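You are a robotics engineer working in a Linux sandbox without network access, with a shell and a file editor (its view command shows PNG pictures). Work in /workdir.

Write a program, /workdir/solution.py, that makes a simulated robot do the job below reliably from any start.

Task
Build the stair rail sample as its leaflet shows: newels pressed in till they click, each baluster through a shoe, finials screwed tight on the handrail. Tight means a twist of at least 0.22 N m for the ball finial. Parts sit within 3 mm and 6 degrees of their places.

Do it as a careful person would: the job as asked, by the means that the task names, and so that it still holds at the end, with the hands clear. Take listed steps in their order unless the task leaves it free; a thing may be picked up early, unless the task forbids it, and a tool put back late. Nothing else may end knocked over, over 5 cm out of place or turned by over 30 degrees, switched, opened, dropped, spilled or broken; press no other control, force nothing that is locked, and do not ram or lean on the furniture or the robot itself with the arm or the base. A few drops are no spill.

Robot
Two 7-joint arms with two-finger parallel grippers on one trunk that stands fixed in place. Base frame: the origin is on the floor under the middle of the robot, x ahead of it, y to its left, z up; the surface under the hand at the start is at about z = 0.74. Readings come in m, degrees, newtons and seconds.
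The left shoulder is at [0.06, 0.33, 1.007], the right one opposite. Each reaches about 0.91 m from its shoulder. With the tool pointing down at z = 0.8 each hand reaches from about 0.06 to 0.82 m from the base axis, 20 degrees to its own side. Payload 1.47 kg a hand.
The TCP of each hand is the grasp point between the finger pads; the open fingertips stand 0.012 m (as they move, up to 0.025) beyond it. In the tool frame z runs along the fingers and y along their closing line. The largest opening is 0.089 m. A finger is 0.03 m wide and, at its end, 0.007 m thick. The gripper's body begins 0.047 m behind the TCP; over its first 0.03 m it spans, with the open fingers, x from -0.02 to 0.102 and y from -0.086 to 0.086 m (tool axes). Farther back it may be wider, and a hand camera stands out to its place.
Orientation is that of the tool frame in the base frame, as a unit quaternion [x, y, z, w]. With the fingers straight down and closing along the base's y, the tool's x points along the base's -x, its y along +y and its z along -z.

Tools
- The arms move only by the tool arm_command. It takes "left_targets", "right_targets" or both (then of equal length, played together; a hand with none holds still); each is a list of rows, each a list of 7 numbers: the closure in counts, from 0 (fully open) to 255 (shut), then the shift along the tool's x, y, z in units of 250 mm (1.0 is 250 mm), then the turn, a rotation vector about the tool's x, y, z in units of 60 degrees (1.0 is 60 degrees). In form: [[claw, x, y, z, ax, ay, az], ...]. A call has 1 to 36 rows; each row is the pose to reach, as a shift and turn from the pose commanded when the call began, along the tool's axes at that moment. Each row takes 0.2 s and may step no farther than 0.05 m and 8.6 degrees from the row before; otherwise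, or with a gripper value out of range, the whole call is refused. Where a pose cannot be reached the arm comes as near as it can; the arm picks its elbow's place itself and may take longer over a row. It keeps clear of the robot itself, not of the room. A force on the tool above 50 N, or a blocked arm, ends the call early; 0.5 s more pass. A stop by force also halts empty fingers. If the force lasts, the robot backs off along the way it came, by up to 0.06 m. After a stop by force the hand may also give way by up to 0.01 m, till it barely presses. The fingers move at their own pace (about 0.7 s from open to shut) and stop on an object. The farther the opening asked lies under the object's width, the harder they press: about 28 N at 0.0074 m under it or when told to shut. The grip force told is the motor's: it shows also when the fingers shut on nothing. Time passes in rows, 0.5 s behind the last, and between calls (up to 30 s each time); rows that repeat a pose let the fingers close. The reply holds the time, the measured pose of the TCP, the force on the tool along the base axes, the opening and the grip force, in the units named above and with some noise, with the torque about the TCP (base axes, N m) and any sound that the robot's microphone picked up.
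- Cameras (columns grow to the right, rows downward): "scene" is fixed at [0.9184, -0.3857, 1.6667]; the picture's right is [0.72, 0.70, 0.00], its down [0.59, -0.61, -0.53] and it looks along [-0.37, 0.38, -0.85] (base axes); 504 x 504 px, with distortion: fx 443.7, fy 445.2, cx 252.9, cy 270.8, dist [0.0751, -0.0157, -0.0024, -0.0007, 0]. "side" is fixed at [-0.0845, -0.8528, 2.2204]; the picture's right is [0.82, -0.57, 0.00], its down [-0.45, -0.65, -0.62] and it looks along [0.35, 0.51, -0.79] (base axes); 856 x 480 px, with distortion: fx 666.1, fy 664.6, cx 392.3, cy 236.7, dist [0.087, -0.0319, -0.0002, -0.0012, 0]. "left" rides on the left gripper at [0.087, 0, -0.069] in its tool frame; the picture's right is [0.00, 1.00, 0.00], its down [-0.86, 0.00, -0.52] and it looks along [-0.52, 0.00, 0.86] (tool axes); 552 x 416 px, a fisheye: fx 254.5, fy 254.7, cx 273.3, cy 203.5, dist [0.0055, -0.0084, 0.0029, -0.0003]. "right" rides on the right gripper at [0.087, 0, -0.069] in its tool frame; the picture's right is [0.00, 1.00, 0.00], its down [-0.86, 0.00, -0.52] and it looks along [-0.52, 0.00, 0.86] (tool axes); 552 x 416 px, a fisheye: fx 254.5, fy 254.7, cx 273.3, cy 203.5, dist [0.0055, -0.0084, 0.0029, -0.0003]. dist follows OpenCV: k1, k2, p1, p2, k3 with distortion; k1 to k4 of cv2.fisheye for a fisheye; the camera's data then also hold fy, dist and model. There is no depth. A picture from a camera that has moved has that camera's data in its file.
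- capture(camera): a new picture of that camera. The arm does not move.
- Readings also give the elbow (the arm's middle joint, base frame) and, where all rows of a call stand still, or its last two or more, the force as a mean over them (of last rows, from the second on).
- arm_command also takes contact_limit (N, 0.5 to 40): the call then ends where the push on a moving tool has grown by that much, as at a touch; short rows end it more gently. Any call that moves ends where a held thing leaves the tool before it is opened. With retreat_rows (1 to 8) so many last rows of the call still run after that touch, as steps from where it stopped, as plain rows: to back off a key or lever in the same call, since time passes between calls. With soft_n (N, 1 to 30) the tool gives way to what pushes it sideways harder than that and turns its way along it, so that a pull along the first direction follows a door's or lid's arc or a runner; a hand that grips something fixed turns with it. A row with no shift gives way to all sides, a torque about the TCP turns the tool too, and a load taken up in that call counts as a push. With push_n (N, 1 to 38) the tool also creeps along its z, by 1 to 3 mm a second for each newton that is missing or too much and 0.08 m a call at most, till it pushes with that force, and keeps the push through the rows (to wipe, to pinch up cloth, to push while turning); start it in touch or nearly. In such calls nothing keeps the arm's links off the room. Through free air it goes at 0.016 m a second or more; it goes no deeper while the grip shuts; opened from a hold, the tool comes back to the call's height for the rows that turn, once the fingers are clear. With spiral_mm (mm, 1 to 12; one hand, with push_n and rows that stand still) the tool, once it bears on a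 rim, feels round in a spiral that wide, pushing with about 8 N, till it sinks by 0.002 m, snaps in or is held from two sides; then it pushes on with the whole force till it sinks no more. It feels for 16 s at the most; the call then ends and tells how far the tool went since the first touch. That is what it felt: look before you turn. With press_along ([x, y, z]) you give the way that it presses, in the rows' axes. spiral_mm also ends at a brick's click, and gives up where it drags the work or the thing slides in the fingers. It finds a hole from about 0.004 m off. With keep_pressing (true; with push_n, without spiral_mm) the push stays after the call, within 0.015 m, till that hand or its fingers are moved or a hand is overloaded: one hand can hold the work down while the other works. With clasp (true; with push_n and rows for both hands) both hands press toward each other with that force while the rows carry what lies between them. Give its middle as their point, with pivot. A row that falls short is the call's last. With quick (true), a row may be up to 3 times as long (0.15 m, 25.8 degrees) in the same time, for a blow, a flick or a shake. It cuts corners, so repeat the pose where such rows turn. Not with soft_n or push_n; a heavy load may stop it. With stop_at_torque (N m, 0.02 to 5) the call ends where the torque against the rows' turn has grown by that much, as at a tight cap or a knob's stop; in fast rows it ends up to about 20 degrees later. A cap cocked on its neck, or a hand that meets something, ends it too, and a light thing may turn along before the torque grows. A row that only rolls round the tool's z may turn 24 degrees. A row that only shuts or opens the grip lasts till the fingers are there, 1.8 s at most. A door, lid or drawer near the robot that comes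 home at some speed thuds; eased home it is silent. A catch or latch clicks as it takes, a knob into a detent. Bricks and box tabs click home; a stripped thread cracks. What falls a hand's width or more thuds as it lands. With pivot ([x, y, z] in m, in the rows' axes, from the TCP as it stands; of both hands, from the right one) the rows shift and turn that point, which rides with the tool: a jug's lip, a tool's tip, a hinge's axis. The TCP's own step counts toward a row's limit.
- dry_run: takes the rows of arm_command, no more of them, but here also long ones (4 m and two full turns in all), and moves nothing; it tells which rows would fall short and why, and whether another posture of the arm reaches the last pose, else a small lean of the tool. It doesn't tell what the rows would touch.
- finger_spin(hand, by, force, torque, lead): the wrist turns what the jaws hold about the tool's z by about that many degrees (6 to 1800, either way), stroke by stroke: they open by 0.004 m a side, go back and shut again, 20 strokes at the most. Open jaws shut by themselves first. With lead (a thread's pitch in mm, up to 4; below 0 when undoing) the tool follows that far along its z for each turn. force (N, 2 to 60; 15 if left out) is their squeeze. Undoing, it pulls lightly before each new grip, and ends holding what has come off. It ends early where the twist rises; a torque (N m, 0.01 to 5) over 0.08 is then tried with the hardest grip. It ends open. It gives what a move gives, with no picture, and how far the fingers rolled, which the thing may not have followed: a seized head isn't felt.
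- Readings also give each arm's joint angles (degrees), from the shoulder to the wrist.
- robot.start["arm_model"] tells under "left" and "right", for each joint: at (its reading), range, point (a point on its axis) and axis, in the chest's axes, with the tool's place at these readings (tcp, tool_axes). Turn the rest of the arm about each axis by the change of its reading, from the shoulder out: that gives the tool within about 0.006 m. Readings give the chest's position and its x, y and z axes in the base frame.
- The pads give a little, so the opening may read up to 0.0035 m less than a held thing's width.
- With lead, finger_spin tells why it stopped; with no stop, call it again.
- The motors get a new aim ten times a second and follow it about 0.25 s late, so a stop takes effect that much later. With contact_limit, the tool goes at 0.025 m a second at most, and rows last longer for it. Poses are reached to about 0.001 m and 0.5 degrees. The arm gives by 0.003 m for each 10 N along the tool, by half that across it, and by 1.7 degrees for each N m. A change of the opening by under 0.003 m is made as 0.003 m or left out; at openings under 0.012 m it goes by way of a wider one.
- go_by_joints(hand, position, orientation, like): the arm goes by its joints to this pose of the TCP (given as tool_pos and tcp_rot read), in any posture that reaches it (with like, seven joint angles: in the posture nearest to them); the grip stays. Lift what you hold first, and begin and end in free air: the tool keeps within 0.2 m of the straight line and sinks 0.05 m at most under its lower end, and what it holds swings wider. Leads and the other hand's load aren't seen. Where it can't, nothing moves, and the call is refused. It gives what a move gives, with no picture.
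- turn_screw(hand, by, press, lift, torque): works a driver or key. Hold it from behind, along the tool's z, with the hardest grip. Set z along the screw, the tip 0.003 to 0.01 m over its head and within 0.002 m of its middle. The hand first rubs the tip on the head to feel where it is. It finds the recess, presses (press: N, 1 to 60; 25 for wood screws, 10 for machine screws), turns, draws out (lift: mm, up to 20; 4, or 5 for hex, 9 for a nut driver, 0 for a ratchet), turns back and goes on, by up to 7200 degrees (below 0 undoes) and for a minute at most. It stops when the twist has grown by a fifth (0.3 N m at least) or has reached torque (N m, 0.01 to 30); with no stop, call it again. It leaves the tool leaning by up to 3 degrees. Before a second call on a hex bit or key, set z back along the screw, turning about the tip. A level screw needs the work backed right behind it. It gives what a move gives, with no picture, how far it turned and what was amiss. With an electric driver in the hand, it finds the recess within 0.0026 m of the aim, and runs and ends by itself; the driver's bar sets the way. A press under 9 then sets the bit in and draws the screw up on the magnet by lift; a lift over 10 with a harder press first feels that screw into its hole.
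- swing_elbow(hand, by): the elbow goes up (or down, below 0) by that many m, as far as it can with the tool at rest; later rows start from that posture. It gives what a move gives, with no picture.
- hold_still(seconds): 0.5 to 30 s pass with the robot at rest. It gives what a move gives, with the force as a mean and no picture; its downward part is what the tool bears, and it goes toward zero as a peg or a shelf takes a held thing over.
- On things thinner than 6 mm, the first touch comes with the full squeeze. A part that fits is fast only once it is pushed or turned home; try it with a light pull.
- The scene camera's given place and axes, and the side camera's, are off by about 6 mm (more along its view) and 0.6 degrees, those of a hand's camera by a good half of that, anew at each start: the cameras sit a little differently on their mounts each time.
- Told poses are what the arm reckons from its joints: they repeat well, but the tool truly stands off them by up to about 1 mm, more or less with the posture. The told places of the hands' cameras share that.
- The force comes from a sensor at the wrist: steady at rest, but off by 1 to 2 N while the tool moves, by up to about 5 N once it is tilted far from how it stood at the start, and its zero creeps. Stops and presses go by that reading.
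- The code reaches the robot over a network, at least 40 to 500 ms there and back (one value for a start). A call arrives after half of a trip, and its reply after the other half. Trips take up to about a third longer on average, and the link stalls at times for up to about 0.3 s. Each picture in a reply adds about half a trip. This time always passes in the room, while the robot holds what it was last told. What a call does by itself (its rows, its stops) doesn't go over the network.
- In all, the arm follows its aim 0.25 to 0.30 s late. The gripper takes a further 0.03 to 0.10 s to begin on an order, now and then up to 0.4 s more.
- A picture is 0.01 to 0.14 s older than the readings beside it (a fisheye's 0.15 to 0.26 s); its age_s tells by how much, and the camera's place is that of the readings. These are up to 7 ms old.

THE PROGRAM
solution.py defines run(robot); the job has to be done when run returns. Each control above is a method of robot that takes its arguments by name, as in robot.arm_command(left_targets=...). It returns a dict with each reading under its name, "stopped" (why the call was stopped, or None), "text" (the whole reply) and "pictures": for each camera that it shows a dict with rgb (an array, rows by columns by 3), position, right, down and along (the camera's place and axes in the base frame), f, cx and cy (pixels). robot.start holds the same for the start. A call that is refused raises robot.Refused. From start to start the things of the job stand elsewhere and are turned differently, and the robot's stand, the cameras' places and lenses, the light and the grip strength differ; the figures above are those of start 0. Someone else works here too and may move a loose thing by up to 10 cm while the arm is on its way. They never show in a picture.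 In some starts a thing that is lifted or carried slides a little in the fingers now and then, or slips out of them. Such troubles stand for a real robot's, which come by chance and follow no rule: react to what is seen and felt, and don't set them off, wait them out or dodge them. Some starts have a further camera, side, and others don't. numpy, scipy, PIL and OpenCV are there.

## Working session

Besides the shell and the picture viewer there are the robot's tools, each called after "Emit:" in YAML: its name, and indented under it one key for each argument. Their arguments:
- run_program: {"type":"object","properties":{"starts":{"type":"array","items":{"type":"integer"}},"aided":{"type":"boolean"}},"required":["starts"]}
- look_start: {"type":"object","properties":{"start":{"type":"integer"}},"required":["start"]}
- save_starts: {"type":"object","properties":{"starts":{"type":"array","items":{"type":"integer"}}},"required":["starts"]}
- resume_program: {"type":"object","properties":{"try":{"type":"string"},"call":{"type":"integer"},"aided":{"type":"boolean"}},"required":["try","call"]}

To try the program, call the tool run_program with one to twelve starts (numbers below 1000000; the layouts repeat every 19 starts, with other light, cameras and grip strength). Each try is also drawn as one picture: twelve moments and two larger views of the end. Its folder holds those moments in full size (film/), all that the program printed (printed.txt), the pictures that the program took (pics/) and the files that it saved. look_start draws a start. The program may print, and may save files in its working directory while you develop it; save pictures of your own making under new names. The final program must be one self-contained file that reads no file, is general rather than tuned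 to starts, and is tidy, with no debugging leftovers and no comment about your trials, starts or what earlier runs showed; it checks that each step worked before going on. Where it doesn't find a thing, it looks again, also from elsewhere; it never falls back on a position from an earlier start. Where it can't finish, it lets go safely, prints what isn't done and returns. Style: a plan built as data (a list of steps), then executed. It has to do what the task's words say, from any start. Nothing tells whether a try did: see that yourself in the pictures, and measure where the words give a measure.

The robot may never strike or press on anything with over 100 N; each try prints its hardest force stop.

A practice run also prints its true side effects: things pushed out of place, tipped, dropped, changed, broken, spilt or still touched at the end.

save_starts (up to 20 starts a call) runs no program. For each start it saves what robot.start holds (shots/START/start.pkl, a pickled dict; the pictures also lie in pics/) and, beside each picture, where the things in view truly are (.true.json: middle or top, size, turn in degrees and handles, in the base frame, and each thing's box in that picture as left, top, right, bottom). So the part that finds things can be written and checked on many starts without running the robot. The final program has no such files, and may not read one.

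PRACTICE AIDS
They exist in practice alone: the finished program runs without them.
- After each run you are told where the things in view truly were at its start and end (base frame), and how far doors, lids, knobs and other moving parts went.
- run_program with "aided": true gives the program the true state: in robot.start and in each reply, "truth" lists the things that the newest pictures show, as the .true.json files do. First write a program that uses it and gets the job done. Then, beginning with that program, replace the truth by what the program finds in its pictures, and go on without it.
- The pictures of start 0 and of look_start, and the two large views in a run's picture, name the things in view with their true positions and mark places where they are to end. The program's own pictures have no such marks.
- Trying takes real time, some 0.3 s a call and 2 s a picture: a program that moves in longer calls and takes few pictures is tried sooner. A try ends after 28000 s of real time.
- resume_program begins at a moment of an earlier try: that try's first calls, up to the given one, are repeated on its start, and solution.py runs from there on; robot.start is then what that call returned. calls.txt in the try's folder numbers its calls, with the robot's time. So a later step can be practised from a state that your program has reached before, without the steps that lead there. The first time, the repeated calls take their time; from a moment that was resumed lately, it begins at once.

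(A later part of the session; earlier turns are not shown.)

```bash
cd /workdir; cat src/00_head.py src/10_shapes.py src/20_view.py
```

```text
"""Builds the stair rail sample with two arms and the cameras on their hands.

The hands survey the table, calibrate their cameras on it and fit edge models to the parts. The plan
is a list of steps; each step looks again, moves one part along a checked path and verifies the result.
Lengths are in metres (part drawings in millimetres), angles in degrees, poses are 4 x 4 matrices.
"""
import itertools
from collections import namedtuple

import cv2
import numpy as np
from scipy.optimize import least_squares
from scipy.sparse.csgraph import dijkstra
from scipy.spatial.transform import Rotation

MM = 0.001
TABLE = 0.74
HANDS = ("left", "right")


# ---------------------------------------------------------------- geometry

def unit(v):
    v = np.asarray(v, float)
    return v / (np.linalg.norm(v, axis=-1, keepdims=True) + 1e-12)


def frame(axes=np.eye(3), origin=(0, 0, 0)):
    pose = np.eye(4)
    pose[:3, :3], pose[:3, 3] = axes, origin
    return pose


def shift(x=0.0, y=0.0, z=0.0):
    return frame(origin=(x, y, z))


def turn(axis, degrees):
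    return frame(Rotation.from_euler(axis, degrees, degrees=True).as_matrix())


def inverse(pose):
    return frame(pose[:3, :3].T, -pose[:3, :3].T @ pose[:3, 3])


def carry(pose, points):
    return np.asarray(points) @ pose[:3, :3].T + pose[:3, 3]


def squared(axes):
    """The rotation matrix nearest to a rounded one."""
    u, _, vt = np.linalg.svd(np.asarray(axes, float))
    return u @ vt


def nudged(pose, twist, pivot):
    """The pose after a shift twist[:3] and a turn twist[3:] (radians) about the pivot."""
    axes = Rotation.from_rotvec(twist[3:]).as_matrix()
    return frame(axes, pivot + twist[:3] - axes @ pivot) @ pose


def angle_between(a, b):
    """Degrees of turn from one pose to another."""
    cosine = (np.sum(a[:3, :3] * b[:3, :3]) - 1) / 2
    return float(np.degrees(np.arccos(np.clip(cosine, -1, 1))))


def distance(a, b):
    return float(np.linalg.norm(a[:3, 3] - b[:3, 3]))


def tool_pose(position, yaw, tilt=0.0):
    """A tool that points down, turned by yaw and leaning by tilt (above 0: camera on top)."""
    return shift(*position) @ turn("z", yaw) @ turn("y", 180 + tilt)


def box_table(rows):
    """Boxes given in millimetres as (x0, x1, y0, y1, z0, z1), as (poses, half sizes)."""
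    spans = np.array(rows, float).reshape(-1, 3, 2) * MM
    return np.array([shift(*middle) for middle in spans.mean(2)]), np.abs(np.diff(spans)[..., 0]) / 2


def placed(pose, boxes):
    return pose @ boxes[0], boxes[1]


def joined(tables):
    return tuple(np.concatenate(column) for column in zip(*tables))


def gaps(poses, halves, room, far=0.04):
    """For boxes poses[..., k] with half sizes halves[k]: the gap to the nearest box of the room, at most far."""
    shape, (room_poses, room_halves) = poses.shape[:-2], room
    halves = np.broadcast_to(halves, shape + (3,)).reshape(-1, 3)
    poses = poses.reshape(-1, 4, 4)
    result = np.full(len(poses), far)
    room_axes = room_poses[:, :3, :3].transpose(2, 1, 0)
    apart = poses[:, :3, 3] @ room_axes - np.sum(room_axes * room_poses[:, :3, 3].T, 1, keepdims=True)
    outside = np.sum(np.maximum(np.abs(apart) - room_halves.T[:, None], 0) ** 2, 0)
    mine, theirs = np.nonzero(outside < (np.linalg.norm(halves, axis=1)[:, None] + far) ** 2)
    t, a, b = apart[:, mine, theirs].T, room_halves[theirs], halves[mine]
    axes = room_poses[theirs, :3, :3].transpose(0, 2, 1) @ poses[mine, :3, :3]
    size = np.abs(axes)
    gap = np.maximum((np.abs(t) - a - np.einsum("nij,nj->ni", size, b)).max(1),
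                     (np.abs(np.einsum("ni,nij->nj", t, axes)) - b - np.einsum("ni,nij->nj", a, size)).max(1))
    i, j = [1, 2, 0], [2, 0, 1]
    across = np.abs(t[:, j, None] * axes[:, i] - t[:, i, None] * axes[:, j]) - a[:, i, None] * size[:, j] \
        - a[:, j, None] * size[:, i] - b[:, None, i] * size[:, :, j] - b[:, None, j] * size[:, :, i]
    length = np.sqrt(np.maximum(1 - axes ** 2, 1e-9))
    np.minimum.at(result, mine, np.maximum(gap, np.where(length > 0.05, across / length, -1).max((1, 2))))
    return result.reshape(shape)


# ---------------------------------------------------------------- the parts as drawings

def oblong(z, length, width=None, x=0.0, y=0.0):
    a, b = length / 2, (width or length) / 2
    return np.array([[x + a, y + b, z], [x - a, y + b, z], [x - a, y - b, z], [x + a, y - b, z]])


def circle(z, radius, x=0.0, y=0.0, corners=16):
    t = np.arange(corners) * 2 * np.pi / corners
    radius = radius * (1 + 1 / np.cos(np.pi / corners)) / 2
    return np.stack([x + radius * np.cos(t), y + radius * np.sin(t), np.full(corners, float(z))], 1)


def squares(*sections):
    return [oblong(z, side) for z, side in sections]


def turned(*sections, x=0.0, corners=16):
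    return [circle(z, radius, x, corners=corners) for z, radius in sections]


def moulding(half_length, *profile):
    """A bar along x; its profile (y, z) runs anticlockwise."""
    return [np.array([[x, y, z] for y, z in profile], float) for x in (-half_length, half_length)]


SILHOUETTE, STEP, CREASE = 0, 1, 2
WOOD, IRON, WHITE, STEEL = range(4)


class Shape:
    """A rigid thing: stacks of rings for its look, marks on its faces and boxes for its bulk.

    solids: (material, rings); marks: (outline, face normal, is the inside brighter); hollow: rings of a bore.
    """

    def __init__(self, solids, boxes, marks=(), hollow=None, spacing=3.0, turns=1):
        self.material = solids[0][0]
        self.boxes = box_table(boxes)
        self.turns = turns
        self.labels = [np.array(outline) * MM for outline, _, brighter in marks if brighter]
        self._edges, self._hulls = [], []
        for material, rings in solids:
            self._add_solid(material, np.array(rings, float), hollow)
        for outline, normal, brighter in marks:
            self._add_mark(np.array(outline, float), np.array(normal, float), brighter)
        self._sample(spacing)
        most = max(len(hull) for hull in self._hulls)
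        self.planes = np.array([np.resize(hull, (most, 4)) for hull in self._hulls]) * [1, 1, 1, MM]
        self.corners = np.concatenate([np.concatenate(rings) for _, rings in solids]) * MM
        self.middle = (self.corners.min(0) + self.corners.max(0)) / 2
        self.radius = np.linalg.norm(self.corners - self.middle, axis=1).max()

    def _add_solid(self, material, rings, hollow):
        axis = unit(rings[-1].mean(0) - rings[0].mean(0))
        normals, centres = self._faces(rings)
        for k in range(len(rings) - 1):
            sides = np.c_[normals[k], np.sum(normals[k] * centres[k], 1)]
            ends = [[*-axis, -axis @ rings[k, 0]], [*axis, axis @ rings[k + 1, 0]]]
            if hollow is None and axis @ (rings[k + 1, 0] - rings[k, 0]) > 0.01:
                self._hulls.append(np.r_[sides, ends])
        if hollow is None:
            return self._add_skin(material, rings, axis)
        bore = np.array(hollow, float)
        self._add_skin(material, np.r_[bore[:1], rings, bore[::-1]], None)
        sides = np.c_[normals.reshape(-1, 3), np.sum(normals * centres, 2).ravel()]
        for normal, centre in zip(*[faces[0] for faces in self._faces(bore)]):
            self._hulls.append(np.r_[sides, [[*-axis, -axis @ rings[0, 0]], ends[1], [*-normal, -normal @ centre]]])

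    @staticmethod
    def _faces(rings):
        beside = np.roll(rings, -1, 1)
        normals = unit(np.cross(beside[1:] - rings[:-1], rings[1:] - beside[:-1]))
        return normals, (rings[:-1] + rings[1:] + beside[:-1] + beside[1:]) / 4

    def _add_skin(self, material, rings, axis):
        """Edges with the two faces that meet there; without an axis the rings close on themselves."""
        normals, centres = self._faces(rings)
        count, corners = rings.shape[:2]
        for k, j in itertools.product(range(count), range(corners)):
            a, b = rings[k, j], rings[k, (j + 1) % corners]
            if k < count - 1:
                self._edges.append((a, rings[k + 1, j], normals[k, j - 1], normals[k, j],
                                    centres[k, j - 1], centres[k, j], material, corners < 12, 0))
            if axis is None and k == count - 1:
                continue
            below = (normals[k - 1, j], centres[k - 1, j]) if k or axis is None else (-axis, rings[0].mean(0))
            above = (normals[k, j], centres[k, j]) if k < count - 1 else (axis, rings[k].mean(0))
            self._edges.append((a, b, below[0], above[0], below[1], above[1], material, True, 0))

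    def _add_mark(self, outline, normal, brighter):
        middle = outline.mean(0)
        for a, b in zip(outline, np.roll(outline, -1, 0)):
            beyond = a + b - middle
            sides = (middle, beyond) if brighter else (beyond, middle)
            self._edges.append((a, b, normal, normal, *sides, self.material, False, 1))

    def _sample(self, spacing):
        a, b, n1, n2, c1, c2, material, crisp, mark = (np.array(column) for column in zip(*self._edges))
        length = np.linalg.norm(b - a, axis=1)
        along = unit(b - a)
        into = [unit(c - a - along * np.sum((c - a) * along, 1, keepdims=True)) for c in (c1, c2)]
        counts = np.maximum(1, np.round(length / spacing)).astype(int)
        edge = np.repeat(np.arange(len(a)), counts)
        share = np.concatenate([(np.arange(n) + 0.5) / n for n in counts])
        self.points = (a[edge] + (b - a)[edge] * share[:, None]) * MM
        self.along, self.length = along[edge], (length / counts)[edge] * MM
        self.normals, self.into = np.stack([n1, n2], 1)[edge], np.stack(into, 1)[edge]
        self.sharp = (crisp & (np.sum(n1 * n2, 1) < 0.93))[edge]
        self.stuff, self.mark = material[edge], mark[edge] > 0

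    def hides(self, eye, points, slack=0.0003):
        """Which of the points lie behind this thing as seen from the eye (all in its own frame)."""
        rays = points - eye
        reach = np.clip((rays @ (self.middle - eye)) / np.sum(rays * rays, 1), 0, 1)
        near = np.linalg.norm(eye + rays * reach[:, None] - self.middle, axis=1) < self.radius
        hidden = np.zeros(len(points), bool)
        if near.any():
            room = (self.planes[..., 3] - slack - self.planes[..., :3] @ eye)[..., None]
            rate = self.planes[..., :3] @ rays[near].T
            crossing = room / np.where(np.abs(rate) < 1e-12, 1e-12, rate)
            enter = np.where(rate < -1e-12, crossing, 0).max(1)
            leave = np.where(rate > -1e-12, crossing, 1).min(1)
            hidden[near] = (np.maximum(enter, 0) < np.minimum(leave, 1)).any(0)
        return hidden

    def contains(self, points, slack=0.0):
        return ((self.planes[..., :3] @ points.T) < self.planes[..., 3:] + slack).all(1).any(0)

    def alike(self):
        """The turns that leave the thing looking the same."""
        return [turn("z", 360 * k / self.turns) for k in range(self.turns)]


UP, DOWNWARD = (0, 0, 1), (0, 0, -1)
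BALUSTER_HOLES, NEWEL_HOLES, DOWELS = (-102, -34, 34, 102), (-170, 170), (-68, 68)


def newel_shape(material, body, marks=()):
    return Shape([*[(material, rings) for rings in body], (material, squares((0, 24), (22, 24))),
                  (STEEL, turned((180, 4), (233, 4), corners=12))],
                 [(-12, 12, -12, 12, 0, 22), (-21, 21, -21, 21, 22, 180), (-4, 4, -4, 4, 180, 233)],
                 marks, spacing=4, turns=4)


def flutes():
    face = [np.array([[21, y - 1.4, 62], [21, y + 1.4, 62], [21, y + 1.4, 162], [21, y - 1.4, 162]])
            for y in (-9, 0, 9)]
    return [(carry(turn("z", yaw), outline), carry(turn("z", yaw), (1, 0, 0)), False)
            for yaw in (0, 90, 180, 270) for outline in face]


def skirt_shape(material):
    walls = [(-29.5, 29.5, 21.7, 29.5, 0, 26), (-29.5, 29.5, -29.5, -21.7, 0, 26)]
    walls += [(y0, y1, x0, x1, z0, z1) for x0, x1, y0, y1, z0, z1 in walls]
    return Shape([(material, squares((0, 59), (17.5, 59), (26, 49.5)))], walls, hollow=squares((0, 43.5), (26, 43.5)), turns=4)


def baluster_shape(ornament, radius):
    return Shape([(IRON, squares((0, 12.7), (182, 12.7))), (IRON, turned((182, 4), (189, 4), (193, 2), corners=12)),
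                  (IRON, turned(*ornament))],
                 [(-6.4, 6.4, -6.4, 6.4, 0, 182), (-4, 4, -4, 4, 182, 193),
                  (-radius, radius, -radius, radius, ornament[0][0], ornament[-1][0])], spacing=4, turns=4)


BASE = Shape(
    [(WOOD, moulding(210, (50, 0), (50, 32), (-58, 32), (-63, 31), (-67, 27), (-68, 22), (-66, 16), (-50, 0))),
     *[(WOOD, turned((32, 4), (47, 4), x=x, corners=12)) for x in DOWELS]],
    [(-210, 210, -68, 50, 0, 32), (-72, -64, -4, 4, 32, 47), (64, 72, -4, 4, 32, 47)],
    [*[(oblong(32, 14, x=x), UP, False) for x in BALUSTER_HOLES],
     *[(oblong(32, 25.4, x=x), UP, False) for x in NEWEL_HOLES],
     (oblong(32, 132, 17, y=-41.5), UP, True), (oblong(32, 50, 12, x=-172, y=-42), UP, True)], spacing=5)
SHOE_RAIL = Shape(
    [(WOOD, [oblong(0, 273.4, 45.5), oblong(15.6, 273.4, 45.5)])], [(-137, 137, -23, 23, 0, 16)],
    [mark for z, normal in ((16, UP), (0, DOWNWARD)) for mark in
     [*[(oblong(z, 14, x=x), normal, False) for x in BALUSTER_HOLES],
      *[(circle(z, 4.5, x, corners=8), normal, False) for x in DOWELS]]], spacing=4, turns=2)
HALF_RAIL = [(23, 0), (25.8, 19), *[(17.3 + 8.5 * np.cos(t), 31.5 + 8.5 * np.sin(t)) for t in np.radians(range(0, 91, 18))]]
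HANDRAIL = Shape(
    [(WOOD, moulding(200, *HALF_RAIL, *[(-y, z) for y, z in HALF_RAIL[::-1]]))],
    [(-200, 200, -26, 26, 0, 40)],
    [(circle(z, 5, x, corners=8), normal, False) for x in NEWEL_HOLES for z, normal in ((40, UP), (0, DOWNWARD))],
    spacing=5, turns=2)
SHOE = Shape([(IRON, squares((0, 32), (9.5, 32), (22, 21)))], [(-16, 16, -16, 16, 0, 22)], spacing=2, turns=4)
TWISTED = baluster_shape(((80, 6), (86, 7.6), (146, 7.6), (152, 6)), 8)
KNUCKLE = baluster_shape(((96, 6.5), (101, 9), (107, 8.5), (115, 13), (121, 13), (129, 8.5), (135, 9), (140, 6.5)), 13)
WHITE_NEWEL = newel_shape(WHITE, [squares((22, 42), (178, 42), (180, 39))], flutes())
OAK_NEWEL = newel_shape(WOOD, [
    squares((22, 42), (62, 42), (71, 30)), squares((140, 30), (148, 42), (178, 42), (180, 39)),
    turned((71, 14), (75, 17.5), (81, 14), (93, 18.7), (128, 13.5), (135, 17.5), (140, 14))])
WHITE_SKIRT, OAK_SKIRT = skirt_shape(WHITE), skirt_shape(WOOD)
FINIAL = Shape(
    [(WOOD, turned((0, 15.5), (15.2, 15.5), (17, 10),
                   *[(34.4 + 17.6 * np.sin(t), 17.6 * np.cos(t)) for t in np.radians(range(-54, 90, 17))]))],
    [(-14, 14, -14, 14, 0, 18), (-15.5, 15.5, -15.5, 15.5, 18, 52)],
    [(circle(0, 4.5, corners=8), DOWNWARD, False)], spacing=2.5, turns=24)
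BALL = np.array([0, 0, 34.4]) * MM
RACK = Shape([(WOOD, [oblong(0, 240, 70), oblong(38, 240, 70)])], [(-120, 120, -35, 35, 0, 38)], spacing=5, turns=2)
STAND = Shape([(WOOD, [oblong(0, 170, 70), oblong(30, 170, 70)])], [(-85, 85, -35, 35, 0, 30)],
              [(oblong(30, 26, x=x), UP, False) for x in (-45, 45)], spacing=5, turns=2)
LEAFLET = Shape(
    [(WHITE, moulding(210, (0, 0), (1, 0), (154, 265.5), (153, 266)))],
    [(-210, 210, 19 * k, 200, 0, 33.3 * (k + 1)) for k in range(8)],
    [([(x, 0.5 * up, 0.866 * up) for x, up in ((9, 21), (193, 21), (193, 73), (9, 73))], (0, -0.866, 0.5), False)],
    spacing=10)
LEAFLET_PICTURE = Shape([(WOOD, [oblong(z, 195, 60, x=101, y=23) for z in (0, 42)])], [(9, 193, 0, 46, 0, 42)])


def finger_tip(opening):
    """How far the fingertips stand beyond the TCP; the fingers swing on links of 55 mm."""
    return (np.sqrt(55 ** 2 - (opening / MM / 2 - 9) ** 2) - 30) * MM


def gripper_rows(opening):
    """The hand as boxes in the tool frame (millimetres); the first four are the fingers."""
    y, tip = opening / MM / 2, finger_tip(opening) / MM
    side = [(-16, 16, y, y + 8, tip - 12, tip), (-16, 16, y, y + 14, tip - 62, tip - 12),
            (-12, 12, y, y + 24, tip - 75, tip - 50), (-9, 9, 30, y * 0.8 + 54, tip - 105, tip - 62)]
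    rows = [row for x0, x1, y0, y1, z0, z1 in side for row in ((x0, x1, y0, y1, z0, z1), (x0, x1, -y1, -y0, z0, z1))]
    return rows + [(-22, 30, -53, 53, -80, -45), (-38, 38, -55, 55, -170, -80), (-58, -30, -20, 20, -122, -82),
                   (72, 113, -16, 16, -100, -65), (35, 90, -12, 12, -130, -85)]


# ---------------------------------------------------------------- pictures

def told_pose(picture):
    return frame(squared([picture["right"], picture["down"], picture["along"]]).T, picture["position"])


class View:
    """A hand camera's picture with its place; mount is the camera's own error, colour its white."""

    def __init__(self, picture, tool, opening, mount=np.eye(4), colour=None):
        self.rgb = np.asarray(picture["rgb"], np.float32)
        self.told = told_pose(picture)
        self.focal = np.array([picture["f"], picture["fy"]])
        self.centre = np.array([picture["cx"], picture["cy"]])
        self.lens = np.array(picture["dist"], float)
        self.tool, self.opening = tool, opening
        self.place(mount)
        self.sight = self._sight()
        self.balance(self.table_colour() if colour is None else colour)

    def place(self, mount):
        self.pose = self.told @ mount
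        self.eye = self.pose[:3, 3]

    def project(self, points):
        x, y, z = np.moveaxis((points - self.eye) @ self.pose[:3, :3], -1, 0)
        radius = np.hypot(x, y) + 1e-9
        t = np.minimum(np.arctan2(radius, z), 1.6)
        k, t2 = self.lens, t * t
        scale = t * (1 + t2 * (k[0] + t2 * (k[1] + t2 * (k[2] + t2 * k[3])))) / radius
        return np.stack([x * scale * self.focal[0] + self.centre[0], y * scale * self.focal[1] + self.centre[1]], -1)

    @staticmethod
    def read(image, pixels, mode=cv2.INTER_LINEAR):
        grid = np.asarray(pixels, np.float32)
        values = cv2.remap(image, grid.reshape(len(grid), -1, 2), None, mode)
        return values.reshape(grid.shape[:-1] + image.shape[2:])

    def shows(self, pixels, past_fingers=False):
        """Whether the room is seen at the pixels; what lies between the fingers is not hidden by them."""
        return self.read(self.sight, pixels, cv2.INTER_NEAREST) + past_fingers > 1

    def _sight(self):
        """What each pixel shows: 0 the lens's rim or the palm, 1 a finger, 2 the room."""
        height, width = self.rgb.shape[:2]
        v, u = np.mgrid[:height, :width]
        free = (np.hypot(u - self.centre[0], v - self.centre[1]) < 0.49 * width).astype(np.uint8)
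        free[:2], free[int(0.86 * height):], free[:, :2], free[:, -2:] = 0, 0, 0, 0
        framed = free.copy()
        for row in gripper_rows(self.opening)[:8]:
            spans = [np.linspace(low, high, 4) * MM for low, high in np.reshape(row, (3, 2))]
            pixels = self.project(carry(self.tool, np.array(list(itertools.product(*spans)))))
            cv2.fillConvexPoly(free, cv2.convexHull(pixels.round().astype(np.int32)), 0)
        return cv2.erode(free + framed, np.ones((5, 5), np.uint8))

    def _table_pixels(self):
        pixels = self.project(table_grid(0.008)).reshape(-1, 1, 2)
        colours = self.read(self.rgb, pixels)[self.shows(pixels)] + 1
        return colours[colours.sum(1) > 150] if len(colours) > 200 else self.rgb[self.sight > 1] + 1

    def table_colour(self):
        colours = self._table_pixels()
        warmth = (colours[:, 0] - colours[:, 2]) / colours.sum(1)
        grey = np.median(colours[warmth < np.percentile(warmth, 20) + 0.05], 0)
        return grey / grey.mean()

    def balance(self, colour):
        """Two channels, lightness and warmth, in which the table reads about (1, 0)."""
        colours = self._table_pixels() / colour
        grey = colours[np.abs(colours[:, 0] - colours[:, 2]) < 0.06 * colours.sum(1)]
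        level = np.clip(np.median(grey), 90, 200) if len(grey) > 50 else 140
        red, green, blue = np.moveaxis(self.rgb / (colour * level).astype(np.float32), -1, 0)
        self.tones = cv2.GaussianBlur(np.dstack([(red + green + blue) / 3, red - blue]), (0, 0), 0.6)


def stuff_of(tones):
    """How much lightness and warmth look like wood, iron and white paint, each from 0 to 1."""
    light, warmth = tones[..., 0], tones[..., 1] / (tones[..., 0] + 0.1)
    wood = np.clip((warmth - 0.15) / 0.3, 0, 1)
    iron = np.clip((0.6 - light) / 0.25, 0, 1) * (1 - wood)
    white = np.clip((light - 0.95) / 0.4, 0, 1) * (1 - wood)
    return np.stack([wood, iron, white], -1)


AREA = np.array([[0.2, 1.0], [-0.7, 0.72]])


def table_grid(step, z=TABLE, area=AREA):
    xs, ys = (np.arange(low, high, step, dtype=np.float32) for low, high in area)
    return np.stack(np.broadcast_arrays(xs[:, None], ys[None], np.float32(z)), -1)


# ---------------------------------------------------------------- calibration of a hand's camera

def table_matches(views, reach):
    """Spots of the table's grain found in two views each: (view, view, ray, ray), rays in camera axes."""
    grid, half, grains, usable = table_grid(MM), 12, [], []
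    for view in views:
        pixels = view.project(grid)
        tones = view.read(view.tones, pixels, cv2.INTER_CUBIC)
        rays = unit(grid - view.eye)
        bare = (stuff_of(cv2.GaussianBlur(tones, (0, 0), 1.5))[..., :2].sum(-1) < 0.15) & (rays[..., 2] < -0.6)
        bare &= (rays @ view.pose[:3, 2] > 0.55) & view.shows(pixels)
        usable.append(cv2.erode(bare.astype(np.uint8), np.ones((2 * half + 5,) * 2, np.uint8), borderValue=0))
        light = np.log(np.maximum(tones[..., 0], 0.05))
        grains.append(cv2.GaussianBlur(light, (0, 0), 1) - cv2.GaussianBlur(light, (0, 0), 6))
    found, wide = [], half + reach
    for i, j in itertools.combinations(range(len(views)), 2):
        both = np.pad((usable[i] & usable[j])[wide:-wide, wide:-wide], wide)
        spots = cv2.goodFeaturesToTrack(grains[i], 40, 0.02, 18, mask=both, blockSize=11) if both.any() else None
        for v, u in ([] if spots is None else spots.reshape(-1, 2).astype(int)):
            offset = peak_offset(cv2.matchTemplate(grains[j][u - wide:u + wide + 1, v - wide:v + wide + 1],
                                                   grains[i][u - half:u + half + 1, v - half:v + half + 1],
                                                   cv2.TM_CCOEFF_NORMED))
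            if offset is not None:
                found.append((i, j, carry(inverse(views[i].pose), grid[u, v]),
                              carry(inverse(views[j].pose), grid[u, v] + np.r_[offset, 0] * MM)))
    return found


def peak_offset(match):
    """Where a clear peak of a correlation lies from its middle, or None."""
    a, b = np.unravel_index(match.argmax(), match.shape)
    if match[a, b] < 0.75 or min(a, b) < 1 or max(a, b) > len(match) - 2:
        return None
    m = match[a - 1:a + 2, b - 1:b + 2].astype(float)
    mixed = (m[2, 2] + m[0, 0] - m[2, 0] - m[0, 2]) / 4
    curve = np.array([[m[2, 1] + m[0, 1] - 2 * m[1, 1], mixed], [mixed, m[1, 2] + m[1, 0] - 2 * m[1, 1]]])
    if np.linalg.eigvalsh(curve).max() > -0.02:
        return None
    return np.array([a, b]) - len(match) // 2 - np.linalg.solve(curve, [m[2, 1] - m[0, 1], m[1, 2] - m[1, 0]]) / 2


def calibrate(views):
    """The camera's mount error that makes all views agree on the table, and their misfit (None: too little seen)."""
    told, spread = np.array([view.told for view in views]), np.repeat([0.004, 0.008], 3)
    error, misfit = np.zeros(6), None
    for reach in (16, 5):
        matches = table_matches(views, reach)
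        if len(matches) < 60:
            break
        first, second, rays_first, rays_second = (np.array(column) for column in zip(*matches))

        def residuals(scaled):
            poses = told @ nudged(np.eye(4), scaled * spread, np.zeros(3))
            spots = []
            for index, rays in ((first, rays_first), (second, rays_second)):
                eye, way = poses[index, :3, 3], np.einsum("nij,nj->ni", poses[index, :3, :3], rays)
                spots.append(eye[:, :2] + way[:, :2] * ((TABLE - eye[:, 2]) / way[:, 2])[:, None])
            return np.r_[(spots[0] - spots[1]).ravel() / 0.0003, scaled]

        for loss in ("soft_l1", "cauchy"):
            result = least_squares(residuals, error, loss=loss)
            error = result.x
        misfit = float(np.median(np.abs(result.fun))) * 0.0003
        for view in views:
            view.place(nudged(np.eye(4), error * spread, np.zeros(3)))
    return nudged(np.eye(4), error * spread, np.zeros(3)), misfit
```

```bash
cd /workdir; cat src/30_fit.py src/35_find.py
```

```text
# ---------------------------------------------------------------- fitting a drawing to pictures

class Part:
    """A thing in the room. Once built in, it has its step of the plan and its seat, its pose on the base."""

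    def __init__(self, name, shape, pose=None):
        self.name, self.shape, self.pose, self.step, self.seat = name, shape, pose, None, None

    @property
    def middle(self):
        return carry(self.pose, self.shape.middle)


class Outline:
    """The edges of a thing that a view should show, with what the picture holds across each of them."""
    STEP = 0.5

    def __init__(self, shape, pose, view, others, reach):
        eye = carry(inverse(pose), view.eye)
        facing = np.einsum("nkj,nj->nk", shape.normals, unit(eye - shape.points))
        front = facing > 0.02
        rim = (front[:, 0] != front[:, 1]) & ~shape.mark
        plain = (shape.stuff != IRON) | (np.linalg.norm(eye - shape.points, axis=1) < 0.15)
        inner = (shape.sharp | shape.mark) & (facing.min(1) > 0.15) & plain
        keep = np.flatnonzero(rim | inner)
        points = carry(pose, shape.points[keep])
        pixels = view.project(points)
        gripped = (np.abs(carry(inverse(view.tool), points)[:, 1]) < view.opening / 2 + 0.002) & (shape.stuff[keep] != IRON)
        shown = view.shows(pixels[:, None], gripped[:, None])[:, 0] if len(keep) else gripped
        for thing, place in [(shape, pose)] + [(other.shape, other.pose) for other in others]:
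            back = inverse(place)
            shown[shown] = ~thing.hides(carry(back, view.eye), carry(back, points[shown]))
        keep, self.points, self.pixels = keep[shown], points[shown], pixels[shown]
        self.count = len(keep)
        if not self.count:
            return
        upward = shape.normals[keep] @ pose[2, :3]
        self.stuff = shape.stuff[keep]
        stepped = (shape.mark[keep] | (np.abs(upward[:, 0] - upward[:, 1]) > 0.6)) & (self.stuff != IRON)
        self.kind = np.where(rim[keep], SILHOUETTE, np.where(stepped, STEP, CREASE))
        side = np.where(rim[keep], front[keep, 1], upward[:, 1] > upward[:, 0] + 0.01).astype(int)
        self.lit = upward[np.arange(self.count), side] > 0.6
        self.motion = np.stack([view.project(self.points + step) - self.pixels for step in np.eye(3) * 1e-4], -1) / 1e-4
        along, inward = (np.einsum("nij,nj->ni", self.motion, way @ pose[:3, :3].T)
                         for way in (shape.along[keep], shape.into[keep, side]))
        self.weight = np.minimum(np.linalg.norm(along, axis=1) * shape.length[keep] / 3, 1.5)
        along = unit(along)
        self.normal = along[:, ::-1] * [1, -1]
        self.normal *= np.where(np.sum(self.normal * inward, 1) < 0, -1, 1)[:, None]
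        self._read(view, along, reach, gripped[shown])

    def _read(self, view, along, reach, gripped):
        offsets = np.arange(-reach - 2, reach + 2.1, self.STEP)
        line = self.pixels[:, None] + offsets[:, None] * self.normal[:, None]
        tones = sum(view.read(view.tones, line + k * along[:, None]) for k in (-1.2, 0, 1.2)) / 3
        light, warmth = np.moveaxis((tones[:, 5:-3] - tones[:, 3:-5]), -1, 0)
        self.inside, outside = stuff_of(tones[:, 8:]), stuff_of(tones[:, :-8])
        rim = np.select([self.stuff[:, None] == k for k in (WOOD, IRON, WHITE)],
                        [np.maximum(warmth, 0) * 1.3 + np.abs(light) * outside[..., 1] + outside[..., 0]
                         * np.hypot(light, warmth) * self.inside[..., 0],
                         np.maximum(-light, 0) * (1 - self.inside[..., 0]),
                         np.where(self.lit[:, None], np.maximum(light, 0), np.abs(light)) + np.maximum(-warmth, 0)],
                        np.abs(light) + np.maximum(-warmth, 0))
        self.evidence = np.select([self.kind[:, None] == SILHOUETTE, self.kind[:, None] == STEP],
                                  [rim, np.maximum(light, 0)], np.abs(light) * (0.7 + 1.5 * self.inside[..., 1]))
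        self.evidence *= view.shows(line[:, 4:-4], gripped[:, None])

    def slopes(self, pivot):
        """How far each edge moves along its normal, in pixels, for a twist about the pivot."""
        push = np.einsum("ni,nij->nj", self.normal, self.motion)
        return np.c_[push, np.cross(self.points - pivot, push)]


def peaks_of(evidence):
    """Offsets (pixels) and strengths (0 to 1) of the edges found along each line."""
    before, here, after = evidence[:, :-2], evidence[:, 1:-1], evidence[:, 2:]
    top = (here > before) & (here >= after)
    fine = np.where(top, (after - before) / (2 * (2 * here - before - after) + 1e-9), 0)
    offsets = (np.arange(here.shape[1]) - here.shape[1] // 2 + fine) * Outline.STEP
    return offsets, np.where(top, here ** 2 / (here ** 2 + 0.07 ** 2), 0)


def freedom(shifts, turns, axes=np.eye(3)):
    """Columns of twists, one spread long each: shifts (mm) along and turns (degrees) about the axes."""
    spread = np.r_[np.array(shifts) * MM, np.radians(turns)]
    return (np.kron(np.eye(2), axes) * spread)[:, spread > 0]


def on_table(millimetres, degrees, height=0):
    return freedom((millimetres, millimetres, height), (0, 0, degrees))


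def outlines(shape, pose, views, others, reach):
    found = [Outline(shape, pose, view, others, reach) for view in views]
    return [outline for outline in found if outline.count]


def gathered(seen, name):
    return np.concatenate([getattr(outline, name) for outline in seen])


def evened(weight, slopes):
    """Weights that give every direction of motion the same say, so that a bar's ends count like its sides."""
    normal = slopes.T @ (slopes * weight[:, None])
    normal += 0.02 * np.trace(normal) / len(normal) * np.eye(len(normal))
    return weight * np.sum(slopes @ np.linalg.inv(normal) * slopes, 1)


def fit(shape, start, views, free, others=(), pivot=None, search=True):
    """The pose near start, within the given freedom, whose edges lie on those in the views."""
    pivot = carry(start, shape.middle) if pivot is None else pivot
    amounts, pose = np.zeros(free.shape[1]), start
    for stage, width in enumerate((None, 1.5, 0.8) if search else (1.5, 0.8)):
        seen = outlines(shape, pose, views, others, 5 if width else 24)
        if not seen:
            break
        slopes = np.concatenate([outline.slopes(pivot) for outline in seen]) @ free
        evidence, weight = gathered(seen, "evidence"), gathered(seen, "weight")
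        if width is None:
            amounts = searched(evidence, slopes, evened(weight, slopes))
        else:
            amounts = amounts + settled(evidence, slopes, weight, amounts, width)
        pose = nudged(start, free @ amounts, pivot)
    return pose


def searched(evidence, slopes, weight):
    """The amounts, out of many tried, that bring most edges onto evidence."""
    rng = np.random.default_rng(0)
    rows, weight = np.unique(rng.choice(len(weight), 600, p=weight / weight.sum()), return_counts=True)
    evidence, slopes = evidence[rows], slopes[rows]
    strength = (evidence ** 2 / (evidence ** 2 + 0.1 ** 2)).astype(np.float32)
    best, middle = np.zeros(slopes.shape[1]), evidence.shape[1] // 2
    for scale, count, blur in ((1.0, 2500, 3.0), (0.3, 500, 2.0), (0.1, 300, 1.0)):
        smooth = np.pad(cv2.GaussianBlur(strength, (15, 1), blur), ((0, 0), (1, 1)))
        tries = best + scale * np.r_[[best * 0], rng.normal(size=(count, len(best)))]
        index = np.clip(np.round(tries @ slopes.T / Outline.STEP).astype(int) + middle + 1, 0, smooth.shape[1] - 1)
        score = smooth[np.arange(len(weight)), index] @ weight / weight.sum() - 0.004 * np.sum(tries ** 2, 1)
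        best = tries[score.argmax()]
    return best


def settled(evidence, slopes, weight, amounts, width):
    """The robust least-squares step that draws each edge to the peaks near it."""
    offsets, strength = peaks_of(evidence)
    step = np.zeros(len(amounts))
    for _ in range(8):
        misses = offsets - (slopes @ step)[:, None]
        belief = strength * np.exp(-0.5 * (misses / width) ** 2)
        belief /= belief.sum(1, keepdims=True) + 0.15
        trust = weight / (2 * width ** 2)
        normal = slopes.T @ (slopes * (belief.sum(1) * trust)[:, None]) + np.eye(len(step))
        step += np.linalg.solve(normal, slopes.T @ (np.sum(belief * misses, 1) * trust) - amounts - step)
    return step


def support(shape, pose, views, others=()):
    """The share of a thing's edges that the views bear out, and how many edges they could show."""
    seen = outlines(shape, pose, views, others, 3)
    if not seen:
        return 0.0, 0.0
    offsets, strength = peaks_of(gathered(seen, "evidence"))
    borne = (strength * np.exp(-0.5 * (offsets / 1.1) ** 2)).max(1)
    weight, stuff = gathered(seen, "weight"), gathered(seen, "stuff")
    wood, iron, _ = gathered(seen, "inside")[:, 6].T
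    colour = np.select([stuff == WOOD, stuff == IRON, stuff == WHITE], [wood, iron, 1 - wood - iron], 1 - wood)
    rim = weight * (gathered(seen, "kind") == SILHOUETTE)
    right_colour = min(1.0, colour @ rim / (rim.sum() + 1e-9) / 0.7)
    say = evened(weight, np.concatenate([outline.slopes(pose[:3, 3])[:, :2] for outline in seen]))
    return float(borne @ say / say.sum() * right_colour), float(weight.sum())


# ---------------------------------------------------------------- finding things

class Rest:
    """One way in which a thing may lie on the table, and the heights (mm) at which it is told best.

    Only in a steady way is a thing ever put down.
    """

    def __init__(self, shape, heights, tipped=0.0, steady=True):
        pose = turn("y", tipped) @ shift(*-shape.middle)
        self.pose = shift(z=TABLE - carry(pose, shape.corners)[:, 2].min()) @ pose
        self.shape, self.heights, self.steady = shape, heights, steady
        self.turns = shape.turns if tipped % 180 == 0 else 1
        self.reach = np.linalg.norm(carry(self.pose, shape.corners)[:, :2], axis=1).max()

    def at(self, x, y, yaw):
        return shift(x, y) @ turn("z", yaw) @ self.pose

    def stencil(self, height, step):
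        """A picture of its section, above 0 within and below 0 in a band around it."""
        half = int(self.reach / step) + 6
        spots = table_grid(step / 3, TABLE + (height - 1) * MM, np.array([[-half - 1 / 3, half + 0.5]] * 2) * step)
        section = self.shape.contains(carry(inverse(self.pose), spots.reshape(-1, 3))).reshape(spots.shape[:2])
        section = section.astype(np.uint8)
        for label in self.shape.labels:
            corners = (carry(self.pose, label) - spots[0, 0])[:, 1::-1] * 3 / step
            cv2.fillConvexPoly(section, corners.round().astype(np.int32), 0)
        band = cv2.dilate(section, cv2.getStructuringElement(cv2.MORPH_ELLIPSE, (19, 19))) - section
        both = section / max(section.sum(), 1) - band / max(band.sum(), 1)
        return 9 * cv2.resize(both.astype(np.float32), (2 * half + 1,) * 2, interpolation=cv2.INTER_AREA)


# For each shape: the ways in which it is laid out, then the ways in which it may come down after a fall.
RESTS = {
    BASE: ([Rest(BASE, [32])], []),
    HANDRAIL: ([Rest(HANDRAIL, [32])], []),
    SHOE_RAIL: ([Rest(SHOE_RAIL, [16])], []),
    STAND: ([Rest(STAND, [26])], []),
    RACK: ([Rest(RACK, [32])], []),
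    LEAFLET: ([Rest(LEAFLET_PICTURE, [42])], []),
    SHOE: ([Rest(SHOE, [8, 16])], [Rest(SHOE, [16], 180), Rest(SHOE, [16], 90, steady=False),
                                   Rest(SHOE, [16], 114)]),
    FINIAL: ([Rest(FINIAL, [16], 88, steady=False)], [Rest(FINIAL, [8, 32])]),
    WHITE_NEWEL: ([Rest(WHITE_NEWEL, [42], 90), Rest(WHITE_NEWEL, [180], steady=False)], []),
    OAK_NEWEL: ([Rest(OAK_NEWEL, [26], 90), Rest(OAK_NEWEL, [42, 100, 180], steady=False)], []),
    TWISTED: ([], [Rest(TWISTED, [8], 89.5)]),
    KNUCKLE: ([], [Rest(KNUCKLE, [8], 86.5)]),
    **{skirt: ([Rest(skirt, [26])], [Rest(skirt, [26], 180), Rest(skirt, [32], 100)])
       for skirt in (WHITE_SKIRT, OAK_SKIRT)},
}


def clearest(views, point, count):
    """The views that show a point best."""
    def merit(view):
        shown = view.shows(view.project(point)[None, None])[0, 0]
        return (0.2 + shown) * (unit(point - view.eye) @ view.pose[:3, 2]) / np.linalg.norm(point - view.eye)
    return sorted(views, key=merit, reverse=True)[:count]


class Search:
    """Looks for things in a set of views: stencils on level slices of the room suggest, edges decide."""
    STEP = 0.002

    def __init__(self, views, area=AREA):
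        self.views, self.area, self.slices = views, area, {}

    def slice(self, height):
        if height not in self.slices:
            grid = table_grid(self.STEP, TABLE + height * MM, self.area)
            total, weights = 0, 0.02
            for view in self.views:
                pixels = view.project(grid)
                weight = np.clip(-unit(grid - view.eye)[..., 2:] - 0.4, 0, 1) ** 2
                weight *= view.shows(pixels)[..., None]
                total, weights = total + stuff_of(view.read(view.tones, pixels)) * weight, weights + weight
            self.slices[height] = (total / weights).astype(np.float32)
        return self.slices[height]

    def suggestions(self, rest, count, known):
        """Poses away from the known things at which the thing's sections match the slices best."""
        coarse = 2 if rest.reach > 0.13 else 1
        step = self.STEP * coarse
        maps = [np.ascontiguousarray(cv2.blur(self.slice(height), (2 * coarse - 1,) * 2)[::coarse, ::coarse,
                                                                                         rest.shape.material])
                for height in rest.heights]
        stencils = [rest.stencil(height, step) for height in rest.heights]
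        period, size = 360 / rest.turns, stencils[0].shape
        yaws = np.linspace(0, period, int(np.ceil(period / min(15, np.degrees(2 * step / rest.reach)))), False)
        best, best_yaw = np.full(maps[0].shape, -1.0), np.zeros(maps[0].shape)
        for yaw in yaws:
            spin = cv2.getRotationMatrix2D((size[0] // 2, size[0] // 2), yaw, 1)
            score = sum(cv2.filter2D(image, -1, cv2.warpAffine(stencil, spin, size), borderType=cv2.BORDER_REPLICATE)
                        for image, stencil in zip(maps, stencils)) / len(maps)
            best_yaw[score > best], best = yaw, np.maximum(best, score)
        heart = (np.argwhere(stencils[0] > 0).mean(0) - size[0] // 2) * step
        reversed_ = shift(*2 * heart) @ turn("z", 180)
        best[best < cv2.dilate(best, np.ones((7, 7)))] = -1
        for other in known:
            corners = (carry(other.pose, other.shape.corners)[:, :2] - self.area[:, 0]) / step
            cv2.fillConvexPoly(best, cv2.convexHull(corners[:, ::-1].round().astype(np.int32)), -1.0)
        for _ in range(count):
            u, v = np.unravel_index(best.argmax(), best.shape)
            if best[u, v] < 0.08:
                return
            x, y = self.area[:, 0] + np.array([u, v]) * step
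            yield rest.at(x, y, best_yaw[u, v])
            if rest.turns == 1:
                yield shift(x, y) @ turn("z", best_yaw[u, v]) @ reversed_ @ rest.pose
            cv2.circle(best, (int(v), int(u)), int(max(0.02, rest.reach / 3) / step), -1.0, -1)

    def candidates(self, shape, known, fallen=False, count=6):
        """(support, pose) of places where the thing may be, clear of the known things, the best first."""
        found = []
        for rest in RESTS[shape][0] + (RESTS[shape][1] if fallen else []):
            free = [pose for pose in self.suggestions(rest, 5 * count, known) if not overlaps(shape, pose, known)]
            for pose in free[:count * (2 if rest.turns == 1 else 1)]:
                views = clearest(self.views, carry(pose, shape.middle), 6)
                doubt = 8 if shape is LEAFLET else 5
                pose = fit(shape, pose, views, on_table(doubt, np.degrees(doubt * MM / rest.reach)), known)
                if shape is FINIAL and rest.turns == 1:
                    pose = fit(shape, swung_round(pose, views, known), views, on_table(2, 10), known)
                share, edges = support(shape, pose, views, known)
                found.append((share * min(1, edges / 40), pose))
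        return sorted(found, key=lambda item: -item[0])


def swung_round(pose, views, known):
    """A lying finial turned about its ball to where the views show its collar."""
    ball = carry(pose, BALL)
    return max((nudged(pose, np.radians([0, 0, 0, 0, 0, yaw]), ball) for yaw in range(0, 360, 20)),
               key=lambda tried: support(FINIAL, tried, views, known)[0])


# What lies on the table, the most telling first: (name, shape, how many).
KIT = [("base", BASE, 1), ("leaflet", LEAFLET, 1), ("handrail", HANDRAIL, 1), ("shoe rail", SHOE_RAIL, 1),
       ("newel stand", STAND, 1), ("oak newel", OAK_NEWEL, 1), ("rack", RACK, 1),
       ("white newel", WHITE_NEWEL, 1), ("oak skirt", OAK_SKIRT, 1), ("white skirt", WHITE_SKIRT, 1),
       ("finial", FINIAL, 2), ("shoe", SHOE, 4), ("twisted baluster", TWISTED, 2), ("knuckle baluster", KNUCKLE, 2)]
KIT_SIZE = sum(count for _, _, count in KIT)
CONVINCING = 0.38


def balusters_in(rack, views, known):
    """The balusters, not yet known, that stand in the rack's four holes."""
    found = []
    for x in (-90, -30, 30, 90):
        start, options = rack.pose @ shift(x * MM, 0, 6 * MM), []
        if any(distance(start, part.pose) < 0.01 for part in known):
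            continue
        near = clearest(views, carry(start, TWISTED.middle), 8)
        for name, shape in (("twisted baluster", TWISTED), ("knuckle baluster", KNUCKLE)):
            pose = fit(shape, start, near, on_table(1.5, 0.5), known)
            options.append((support(shape, pose, near, known)[0], Part(name, shape, pose)))
        share, part = max(options, key=lambda option: option[0])
        if share > 0.3:
            found.append(part)
    return found


def find_kit(views, known, fallen=False):
    """Adds to the known things whatever the views show of the rest."""
    search = Search(views)
    for name, shape, count in KIT:
        missing = count - sum(part.shape is shape for part in known)
        for share, pose in search.candidates(shape, known, fallen, missing + 6) if missing else []:
            if missing and share > CONVINCING and not overlaps(shape, pose, known):
                known.append(Part(name, shape, pose))
                missing -= 1
        for rack in [part for part in known if part.shape is shape is RACK]:
            known.extend(balusters_in(rack, views, known))


def overlaps(shape, pose, others, depth=0.01):
    if not others:
        return False
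    return gaps(*placed(pose, shape.boxes), joined(placed(o.pose, o.shape.boxes) for o in others)).min() < -depth
```

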